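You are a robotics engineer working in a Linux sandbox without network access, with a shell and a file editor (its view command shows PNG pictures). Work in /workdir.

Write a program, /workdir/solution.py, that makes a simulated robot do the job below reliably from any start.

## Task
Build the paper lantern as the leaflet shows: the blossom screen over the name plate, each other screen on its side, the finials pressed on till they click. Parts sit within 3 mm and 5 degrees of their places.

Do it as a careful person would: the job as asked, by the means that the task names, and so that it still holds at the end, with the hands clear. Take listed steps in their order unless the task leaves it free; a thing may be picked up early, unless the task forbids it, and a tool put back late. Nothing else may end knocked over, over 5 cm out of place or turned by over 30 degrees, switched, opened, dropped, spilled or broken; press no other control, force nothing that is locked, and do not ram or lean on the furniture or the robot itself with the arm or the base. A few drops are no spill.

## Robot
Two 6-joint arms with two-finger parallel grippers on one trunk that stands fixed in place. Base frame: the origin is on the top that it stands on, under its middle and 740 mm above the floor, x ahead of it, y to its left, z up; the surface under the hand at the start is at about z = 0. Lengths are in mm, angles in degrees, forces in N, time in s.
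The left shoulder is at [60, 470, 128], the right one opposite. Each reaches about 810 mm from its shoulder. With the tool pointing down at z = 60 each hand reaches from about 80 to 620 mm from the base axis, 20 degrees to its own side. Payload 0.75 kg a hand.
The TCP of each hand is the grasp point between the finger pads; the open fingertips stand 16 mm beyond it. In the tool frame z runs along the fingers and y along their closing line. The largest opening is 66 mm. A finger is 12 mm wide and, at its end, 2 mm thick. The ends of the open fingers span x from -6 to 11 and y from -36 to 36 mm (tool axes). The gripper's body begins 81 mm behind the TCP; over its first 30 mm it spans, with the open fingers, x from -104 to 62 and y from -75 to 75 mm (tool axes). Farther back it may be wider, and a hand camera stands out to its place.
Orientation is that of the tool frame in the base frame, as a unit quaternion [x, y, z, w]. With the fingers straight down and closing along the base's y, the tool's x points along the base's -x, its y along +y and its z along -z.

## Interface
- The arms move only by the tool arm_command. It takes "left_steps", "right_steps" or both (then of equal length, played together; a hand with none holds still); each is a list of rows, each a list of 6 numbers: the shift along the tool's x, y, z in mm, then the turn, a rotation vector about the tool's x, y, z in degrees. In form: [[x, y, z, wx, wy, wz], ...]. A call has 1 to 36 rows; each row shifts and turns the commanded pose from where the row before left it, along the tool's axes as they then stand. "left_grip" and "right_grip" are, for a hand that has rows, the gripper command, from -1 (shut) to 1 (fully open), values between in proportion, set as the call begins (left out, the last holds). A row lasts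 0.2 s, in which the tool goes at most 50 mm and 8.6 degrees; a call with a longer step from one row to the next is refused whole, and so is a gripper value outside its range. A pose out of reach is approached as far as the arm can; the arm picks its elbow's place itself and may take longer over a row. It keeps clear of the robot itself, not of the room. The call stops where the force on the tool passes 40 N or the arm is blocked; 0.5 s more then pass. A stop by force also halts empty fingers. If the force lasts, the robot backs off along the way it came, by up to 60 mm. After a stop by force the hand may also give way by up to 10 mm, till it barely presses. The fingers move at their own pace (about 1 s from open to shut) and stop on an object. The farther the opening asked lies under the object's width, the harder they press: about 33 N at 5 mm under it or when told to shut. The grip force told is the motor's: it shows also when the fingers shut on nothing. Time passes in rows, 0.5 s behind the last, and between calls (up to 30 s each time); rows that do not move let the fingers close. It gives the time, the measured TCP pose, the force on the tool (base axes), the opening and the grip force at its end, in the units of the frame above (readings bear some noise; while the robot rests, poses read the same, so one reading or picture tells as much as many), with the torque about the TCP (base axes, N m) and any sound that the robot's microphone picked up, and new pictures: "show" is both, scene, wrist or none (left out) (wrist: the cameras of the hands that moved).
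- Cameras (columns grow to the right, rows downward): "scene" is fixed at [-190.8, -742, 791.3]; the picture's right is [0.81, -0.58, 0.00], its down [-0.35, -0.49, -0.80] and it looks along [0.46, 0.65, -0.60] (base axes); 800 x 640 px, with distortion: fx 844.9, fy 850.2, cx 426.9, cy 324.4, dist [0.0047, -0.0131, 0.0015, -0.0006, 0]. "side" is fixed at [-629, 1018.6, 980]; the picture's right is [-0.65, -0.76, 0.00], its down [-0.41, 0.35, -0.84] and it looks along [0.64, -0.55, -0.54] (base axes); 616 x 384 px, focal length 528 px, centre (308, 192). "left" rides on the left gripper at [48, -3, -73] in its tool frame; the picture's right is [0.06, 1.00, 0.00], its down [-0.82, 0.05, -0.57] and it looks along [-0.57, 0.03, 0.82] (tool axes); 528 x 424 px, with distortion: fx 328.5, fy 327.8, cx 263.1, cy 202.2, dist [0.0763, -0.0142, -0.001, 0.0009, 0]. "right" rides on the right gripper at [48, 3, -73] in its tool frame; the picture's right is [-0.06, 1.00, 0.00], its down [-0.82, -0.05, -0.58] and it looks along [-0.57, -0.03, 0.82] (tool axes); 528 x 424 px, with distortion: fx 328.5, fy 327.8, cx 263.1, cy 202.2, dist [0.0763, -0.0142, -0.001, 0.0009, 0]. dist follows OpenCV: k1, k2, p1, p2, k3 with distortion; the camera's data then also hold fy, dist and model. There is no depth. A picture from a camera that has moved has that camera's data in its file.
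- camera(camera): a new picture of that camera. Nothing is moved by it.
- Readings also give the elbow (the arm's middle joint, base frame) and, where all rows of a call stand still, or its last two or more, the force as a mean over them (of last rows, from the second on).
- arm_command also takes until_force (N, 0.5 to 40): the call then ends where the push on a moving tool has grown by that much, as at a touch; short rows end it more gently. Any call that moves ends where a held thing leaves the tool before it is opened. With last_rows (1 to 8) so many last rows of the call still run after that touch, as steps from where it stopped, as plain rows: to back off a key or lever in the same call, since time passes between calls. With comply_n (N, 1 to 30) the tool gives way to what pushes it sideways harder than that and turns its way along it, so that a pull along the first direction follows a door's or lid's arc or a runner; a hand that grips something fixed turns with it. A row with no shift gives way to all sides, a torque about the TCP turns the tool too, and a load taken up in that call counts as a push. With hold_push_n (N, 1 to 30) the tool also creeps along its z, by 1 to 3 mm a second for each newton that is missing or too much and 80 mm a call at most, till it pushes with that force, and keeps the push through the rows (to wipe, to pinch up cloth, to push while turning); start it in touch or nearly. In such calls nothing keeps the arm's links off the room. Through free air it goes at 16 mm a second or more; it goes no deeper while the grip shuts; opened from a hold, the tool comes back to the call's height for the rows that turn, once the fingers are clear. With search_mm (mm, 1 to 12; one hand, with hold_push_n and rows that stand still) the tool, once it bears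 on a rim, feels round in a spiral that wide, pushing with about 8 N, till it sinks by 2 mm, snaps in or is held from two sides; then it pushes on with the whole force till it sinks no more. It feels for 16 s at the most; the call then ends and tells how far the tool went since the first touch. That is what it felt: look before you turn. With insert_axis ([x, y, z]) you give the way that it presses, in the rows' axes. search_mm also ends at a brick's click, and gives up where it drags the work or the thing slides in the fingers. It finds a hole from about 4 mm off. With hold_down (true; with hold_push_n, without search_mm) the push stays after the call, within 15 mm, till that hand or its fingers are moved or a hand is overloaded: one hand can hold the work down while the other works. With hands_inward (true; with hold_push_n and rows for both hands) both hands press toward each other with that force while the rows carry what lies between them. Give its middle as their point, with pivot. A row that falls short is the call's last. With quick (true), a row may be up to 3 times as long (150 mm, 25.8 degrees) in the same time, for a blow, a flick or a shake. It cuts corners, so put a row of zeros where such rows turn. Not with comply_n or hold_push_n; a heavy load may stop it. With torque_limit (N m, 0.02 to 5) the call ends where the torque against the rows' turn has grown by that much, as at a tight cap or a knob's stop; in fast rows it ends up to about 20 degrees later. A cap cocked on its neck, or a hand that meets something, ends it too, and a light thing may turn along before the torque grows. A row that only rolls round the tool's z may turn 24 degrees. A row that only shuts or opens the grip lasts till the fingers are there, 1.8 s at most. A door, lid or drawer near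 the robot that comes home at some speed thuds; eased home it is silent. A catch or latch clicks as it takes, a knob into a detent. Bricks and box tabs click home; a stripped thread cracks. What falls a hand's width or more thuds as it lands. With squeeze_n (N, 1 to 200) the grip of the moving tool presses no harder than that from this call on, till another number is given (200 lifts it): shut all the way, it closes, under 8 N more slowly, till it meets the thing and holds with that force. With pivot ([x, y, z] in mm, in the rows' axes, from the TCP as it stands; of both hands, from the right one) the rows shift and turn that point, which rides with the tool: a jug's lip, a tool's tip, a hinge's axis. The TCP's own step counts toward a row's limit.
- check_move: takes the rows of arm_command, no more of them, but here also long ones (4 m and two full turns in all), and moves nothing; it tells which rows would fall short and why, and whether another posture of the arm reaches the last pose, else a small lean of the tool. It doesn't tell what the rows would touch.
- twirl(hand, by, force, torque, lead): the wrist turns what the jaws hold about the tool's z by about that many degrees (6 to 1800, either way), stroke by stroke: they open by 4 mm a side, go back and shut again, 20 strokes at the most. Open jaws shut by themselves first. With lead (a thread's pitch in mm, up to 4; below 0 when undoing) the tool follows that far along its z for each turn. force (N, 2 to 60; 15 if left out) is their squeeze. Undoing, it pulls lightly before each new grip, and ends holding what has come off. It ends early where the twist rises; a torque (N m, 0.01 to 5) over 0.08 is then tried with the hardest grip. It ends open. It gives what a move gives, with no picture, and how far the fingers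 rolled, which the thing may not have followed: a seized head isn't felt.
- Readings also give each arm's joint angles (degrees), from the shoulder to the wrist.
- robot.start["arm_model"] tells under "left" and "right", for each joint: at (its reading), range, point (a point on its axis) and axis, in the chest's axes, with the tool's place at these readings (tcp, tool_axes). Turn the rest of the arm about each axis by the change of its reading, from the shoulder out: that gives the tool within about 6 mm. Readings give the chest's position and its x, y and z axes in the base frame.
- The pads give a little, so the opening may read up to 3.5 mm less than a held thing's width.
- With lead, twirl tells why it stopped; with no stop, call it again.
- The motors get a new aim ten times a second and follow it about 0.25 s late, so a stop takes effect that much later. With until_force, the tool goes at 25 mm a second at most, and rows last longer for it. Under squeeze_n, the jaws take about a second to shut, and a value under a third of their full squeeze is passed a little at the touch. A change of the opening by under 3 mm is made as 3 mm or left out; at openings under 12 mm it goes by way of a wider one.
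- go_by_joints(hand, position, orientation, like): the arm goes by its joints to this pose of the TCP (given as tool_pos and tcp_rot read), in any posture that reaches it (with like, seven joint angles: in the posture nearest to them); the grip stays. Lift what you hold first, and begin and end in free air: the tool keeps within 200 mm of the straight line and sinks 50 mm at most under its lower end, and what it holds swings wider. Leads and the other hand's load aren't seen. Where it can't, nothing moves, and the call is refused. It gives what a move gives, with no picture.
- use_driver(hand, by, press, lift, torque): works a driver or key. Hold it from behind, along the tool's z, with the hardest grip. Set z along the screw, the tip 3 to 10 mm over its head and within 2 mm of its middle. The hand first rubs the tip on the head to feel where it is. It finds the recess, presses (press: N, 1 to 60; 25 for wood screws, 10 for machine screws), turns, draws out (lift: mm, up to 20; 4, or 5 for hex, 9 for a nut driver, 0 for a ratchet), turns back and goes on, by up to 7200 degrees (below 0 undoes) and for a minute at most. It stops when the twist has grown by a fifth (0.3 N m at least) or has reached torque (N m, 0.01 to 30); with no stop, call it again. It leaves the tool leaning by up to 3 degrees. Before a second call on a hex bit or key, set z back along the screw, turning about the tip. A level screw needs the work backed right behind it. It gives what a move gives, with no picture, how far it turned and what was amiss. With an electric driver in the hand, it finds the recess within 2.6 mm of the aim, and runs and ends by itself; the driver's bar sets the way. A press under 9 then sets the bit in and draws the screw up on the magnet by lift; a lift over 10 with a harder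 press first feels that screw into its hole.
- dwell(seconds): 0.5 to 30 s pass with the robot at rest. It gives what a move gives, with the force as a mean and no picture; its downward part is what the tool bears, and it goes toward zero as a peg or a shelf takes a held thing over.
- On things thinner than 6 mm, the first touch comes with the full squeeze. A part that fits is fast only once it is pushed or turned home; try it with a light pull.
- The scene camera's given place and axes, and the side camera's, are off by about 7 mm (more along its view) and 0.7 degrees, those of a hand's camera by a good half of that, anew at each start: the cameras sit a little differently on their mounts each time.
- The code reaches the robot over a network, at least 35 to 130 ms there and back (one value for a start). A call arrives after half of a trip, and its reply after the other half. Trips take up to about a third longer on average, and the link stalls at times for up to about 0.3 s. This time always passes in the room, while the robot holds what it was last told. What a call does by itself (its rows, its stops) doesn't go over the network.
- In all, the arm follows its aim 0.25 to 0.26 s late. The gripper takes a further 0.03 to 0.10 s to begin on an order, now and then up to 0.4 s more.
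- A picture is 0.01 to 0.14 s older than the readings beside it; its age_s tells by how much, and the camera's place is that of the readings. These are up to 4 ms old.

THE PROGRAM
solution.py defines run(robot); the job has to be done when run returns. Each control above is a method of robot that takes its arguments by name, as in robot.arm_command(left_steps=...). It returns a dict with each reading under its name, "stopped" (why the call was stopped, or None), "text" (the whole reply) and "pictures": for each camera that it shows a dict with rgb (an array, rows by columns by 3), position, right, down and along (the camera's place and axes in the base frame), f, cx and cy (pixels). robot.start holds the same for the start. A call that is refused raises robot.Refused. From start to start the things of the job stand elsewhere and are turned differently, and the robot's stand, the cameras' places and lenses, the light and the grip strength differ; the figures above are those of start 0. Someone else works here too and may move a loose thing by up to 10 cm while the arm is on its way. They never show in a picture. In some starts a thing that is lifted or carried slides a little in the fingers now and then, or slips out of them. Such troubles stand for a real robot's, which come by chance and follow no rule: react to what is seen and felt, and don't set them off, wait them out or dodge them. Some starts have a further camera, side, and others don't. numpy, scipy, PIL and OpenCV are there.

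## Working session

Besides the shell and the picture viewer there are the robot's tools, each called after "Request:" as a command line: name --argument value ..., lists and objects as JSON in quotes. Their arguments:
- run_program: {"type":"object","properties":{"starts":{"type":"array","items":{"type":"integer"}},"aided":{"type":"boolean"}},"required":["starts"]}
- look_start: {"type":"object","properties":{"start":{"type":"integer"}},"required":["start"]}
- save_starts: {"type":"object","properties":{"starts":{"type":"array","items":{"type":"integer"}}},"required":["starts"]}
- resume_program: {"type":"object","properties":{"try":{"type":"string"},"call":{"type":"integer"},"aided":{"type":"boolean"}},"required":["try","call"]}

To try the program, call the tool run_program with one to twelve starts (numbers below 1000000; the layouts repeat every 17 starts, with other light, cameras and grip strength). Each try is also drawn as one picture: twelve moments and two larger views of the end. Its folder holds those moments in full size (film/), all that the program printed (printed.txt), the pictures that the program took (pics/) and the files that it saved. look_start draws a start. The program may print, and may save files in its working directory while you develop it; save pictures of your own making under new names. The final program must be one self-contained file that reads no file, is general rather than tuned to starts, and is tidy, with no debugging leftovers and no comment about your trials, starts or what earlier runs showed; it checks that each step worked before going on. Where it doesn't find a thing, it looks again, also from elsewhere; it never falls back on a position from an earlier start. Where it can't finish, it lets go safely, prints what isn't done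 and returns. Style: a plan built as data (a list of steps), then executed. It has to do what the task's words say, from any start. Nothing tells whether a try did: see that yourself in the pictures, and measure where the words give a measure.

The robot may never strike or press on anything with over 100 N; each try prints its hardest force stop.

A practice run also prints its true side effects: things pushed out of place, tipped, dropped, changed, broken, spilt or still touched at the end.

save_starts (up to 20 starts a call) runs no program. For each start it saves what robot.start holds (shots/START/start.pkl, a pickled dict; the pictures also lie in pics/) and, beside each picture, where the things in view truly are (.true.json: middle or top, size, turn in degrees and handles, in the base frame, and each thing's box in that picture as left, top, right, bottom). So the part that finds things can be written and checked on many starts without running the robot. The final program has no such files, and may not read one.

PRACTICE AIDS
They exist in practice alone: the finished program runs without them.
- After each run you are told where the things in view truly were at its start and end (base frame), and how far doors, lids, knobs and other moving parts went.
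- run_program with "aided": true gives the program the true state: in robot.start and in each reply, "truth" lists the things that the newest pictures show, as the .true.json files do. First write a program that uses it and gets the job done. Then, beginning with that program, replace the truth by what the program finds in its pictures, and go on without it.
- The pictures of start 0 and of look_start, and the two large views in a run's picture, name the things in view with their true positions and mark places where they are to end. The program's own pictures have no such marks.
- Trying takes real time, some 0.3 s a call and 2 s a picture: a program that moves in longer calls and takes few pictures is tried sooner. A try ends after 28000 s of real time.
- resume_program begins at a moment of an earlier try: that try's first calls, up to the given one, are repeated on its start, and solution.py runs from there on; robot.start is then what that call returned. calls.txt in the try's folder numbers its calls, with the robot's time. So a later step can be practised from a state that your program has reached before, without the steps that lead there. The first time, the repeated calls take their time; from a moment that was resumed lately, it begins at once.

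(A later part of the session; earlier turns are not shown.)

View /workdir/runs/037_start216/film.png

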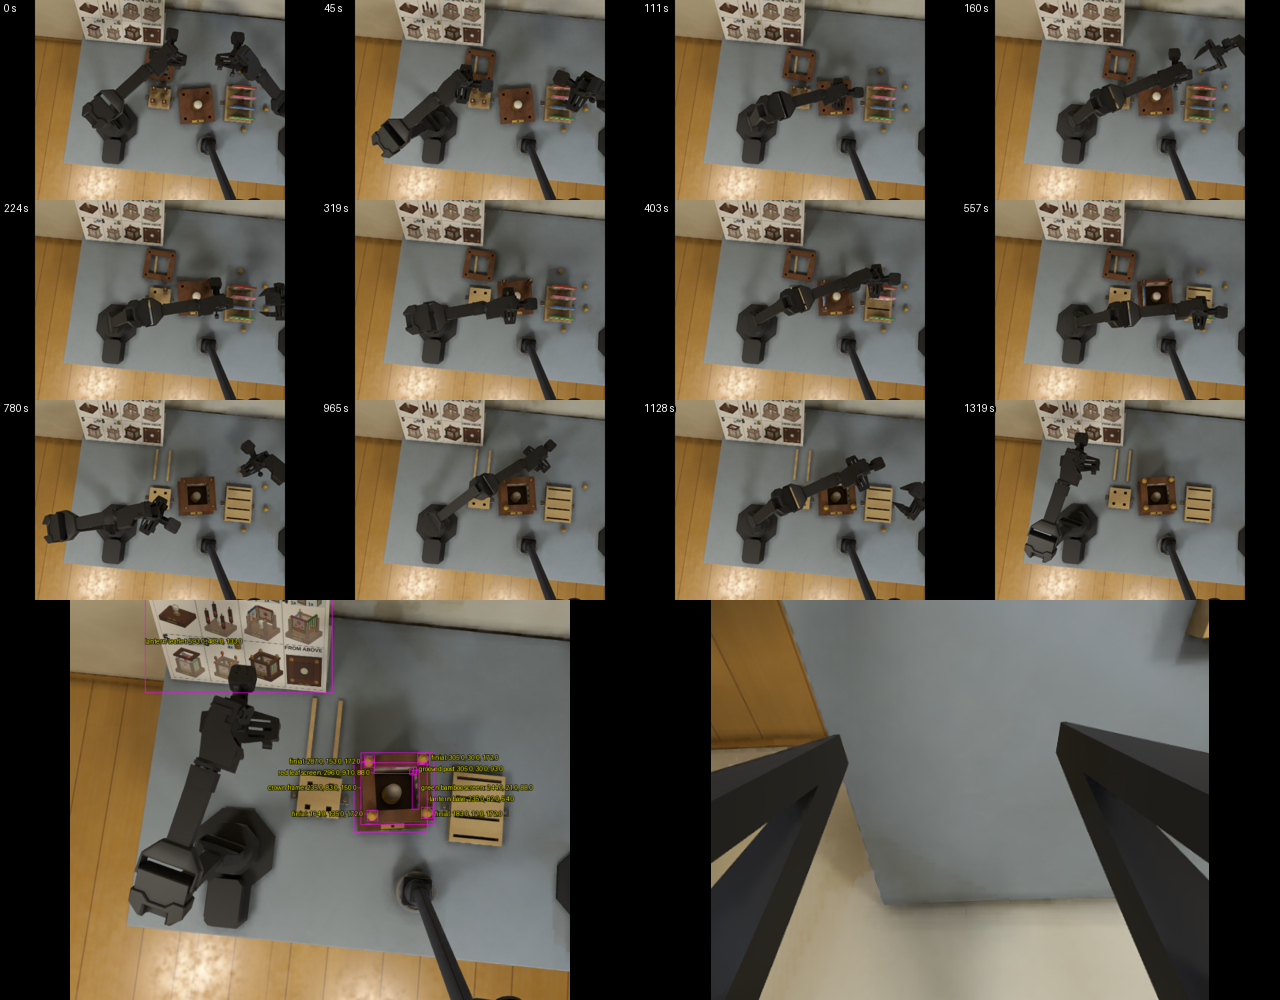

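```bash
cd /workdir && cmp solution.py tmp/sol037.py && echo identical && python3 -m py_compile solution.py && echo compiles && wc -l solution.py && grep -nE "open\(|pickle|np\.load|imread|imwrite|truth" solution.py | head
```

```text
identical
compiles
1827 solution.py
```

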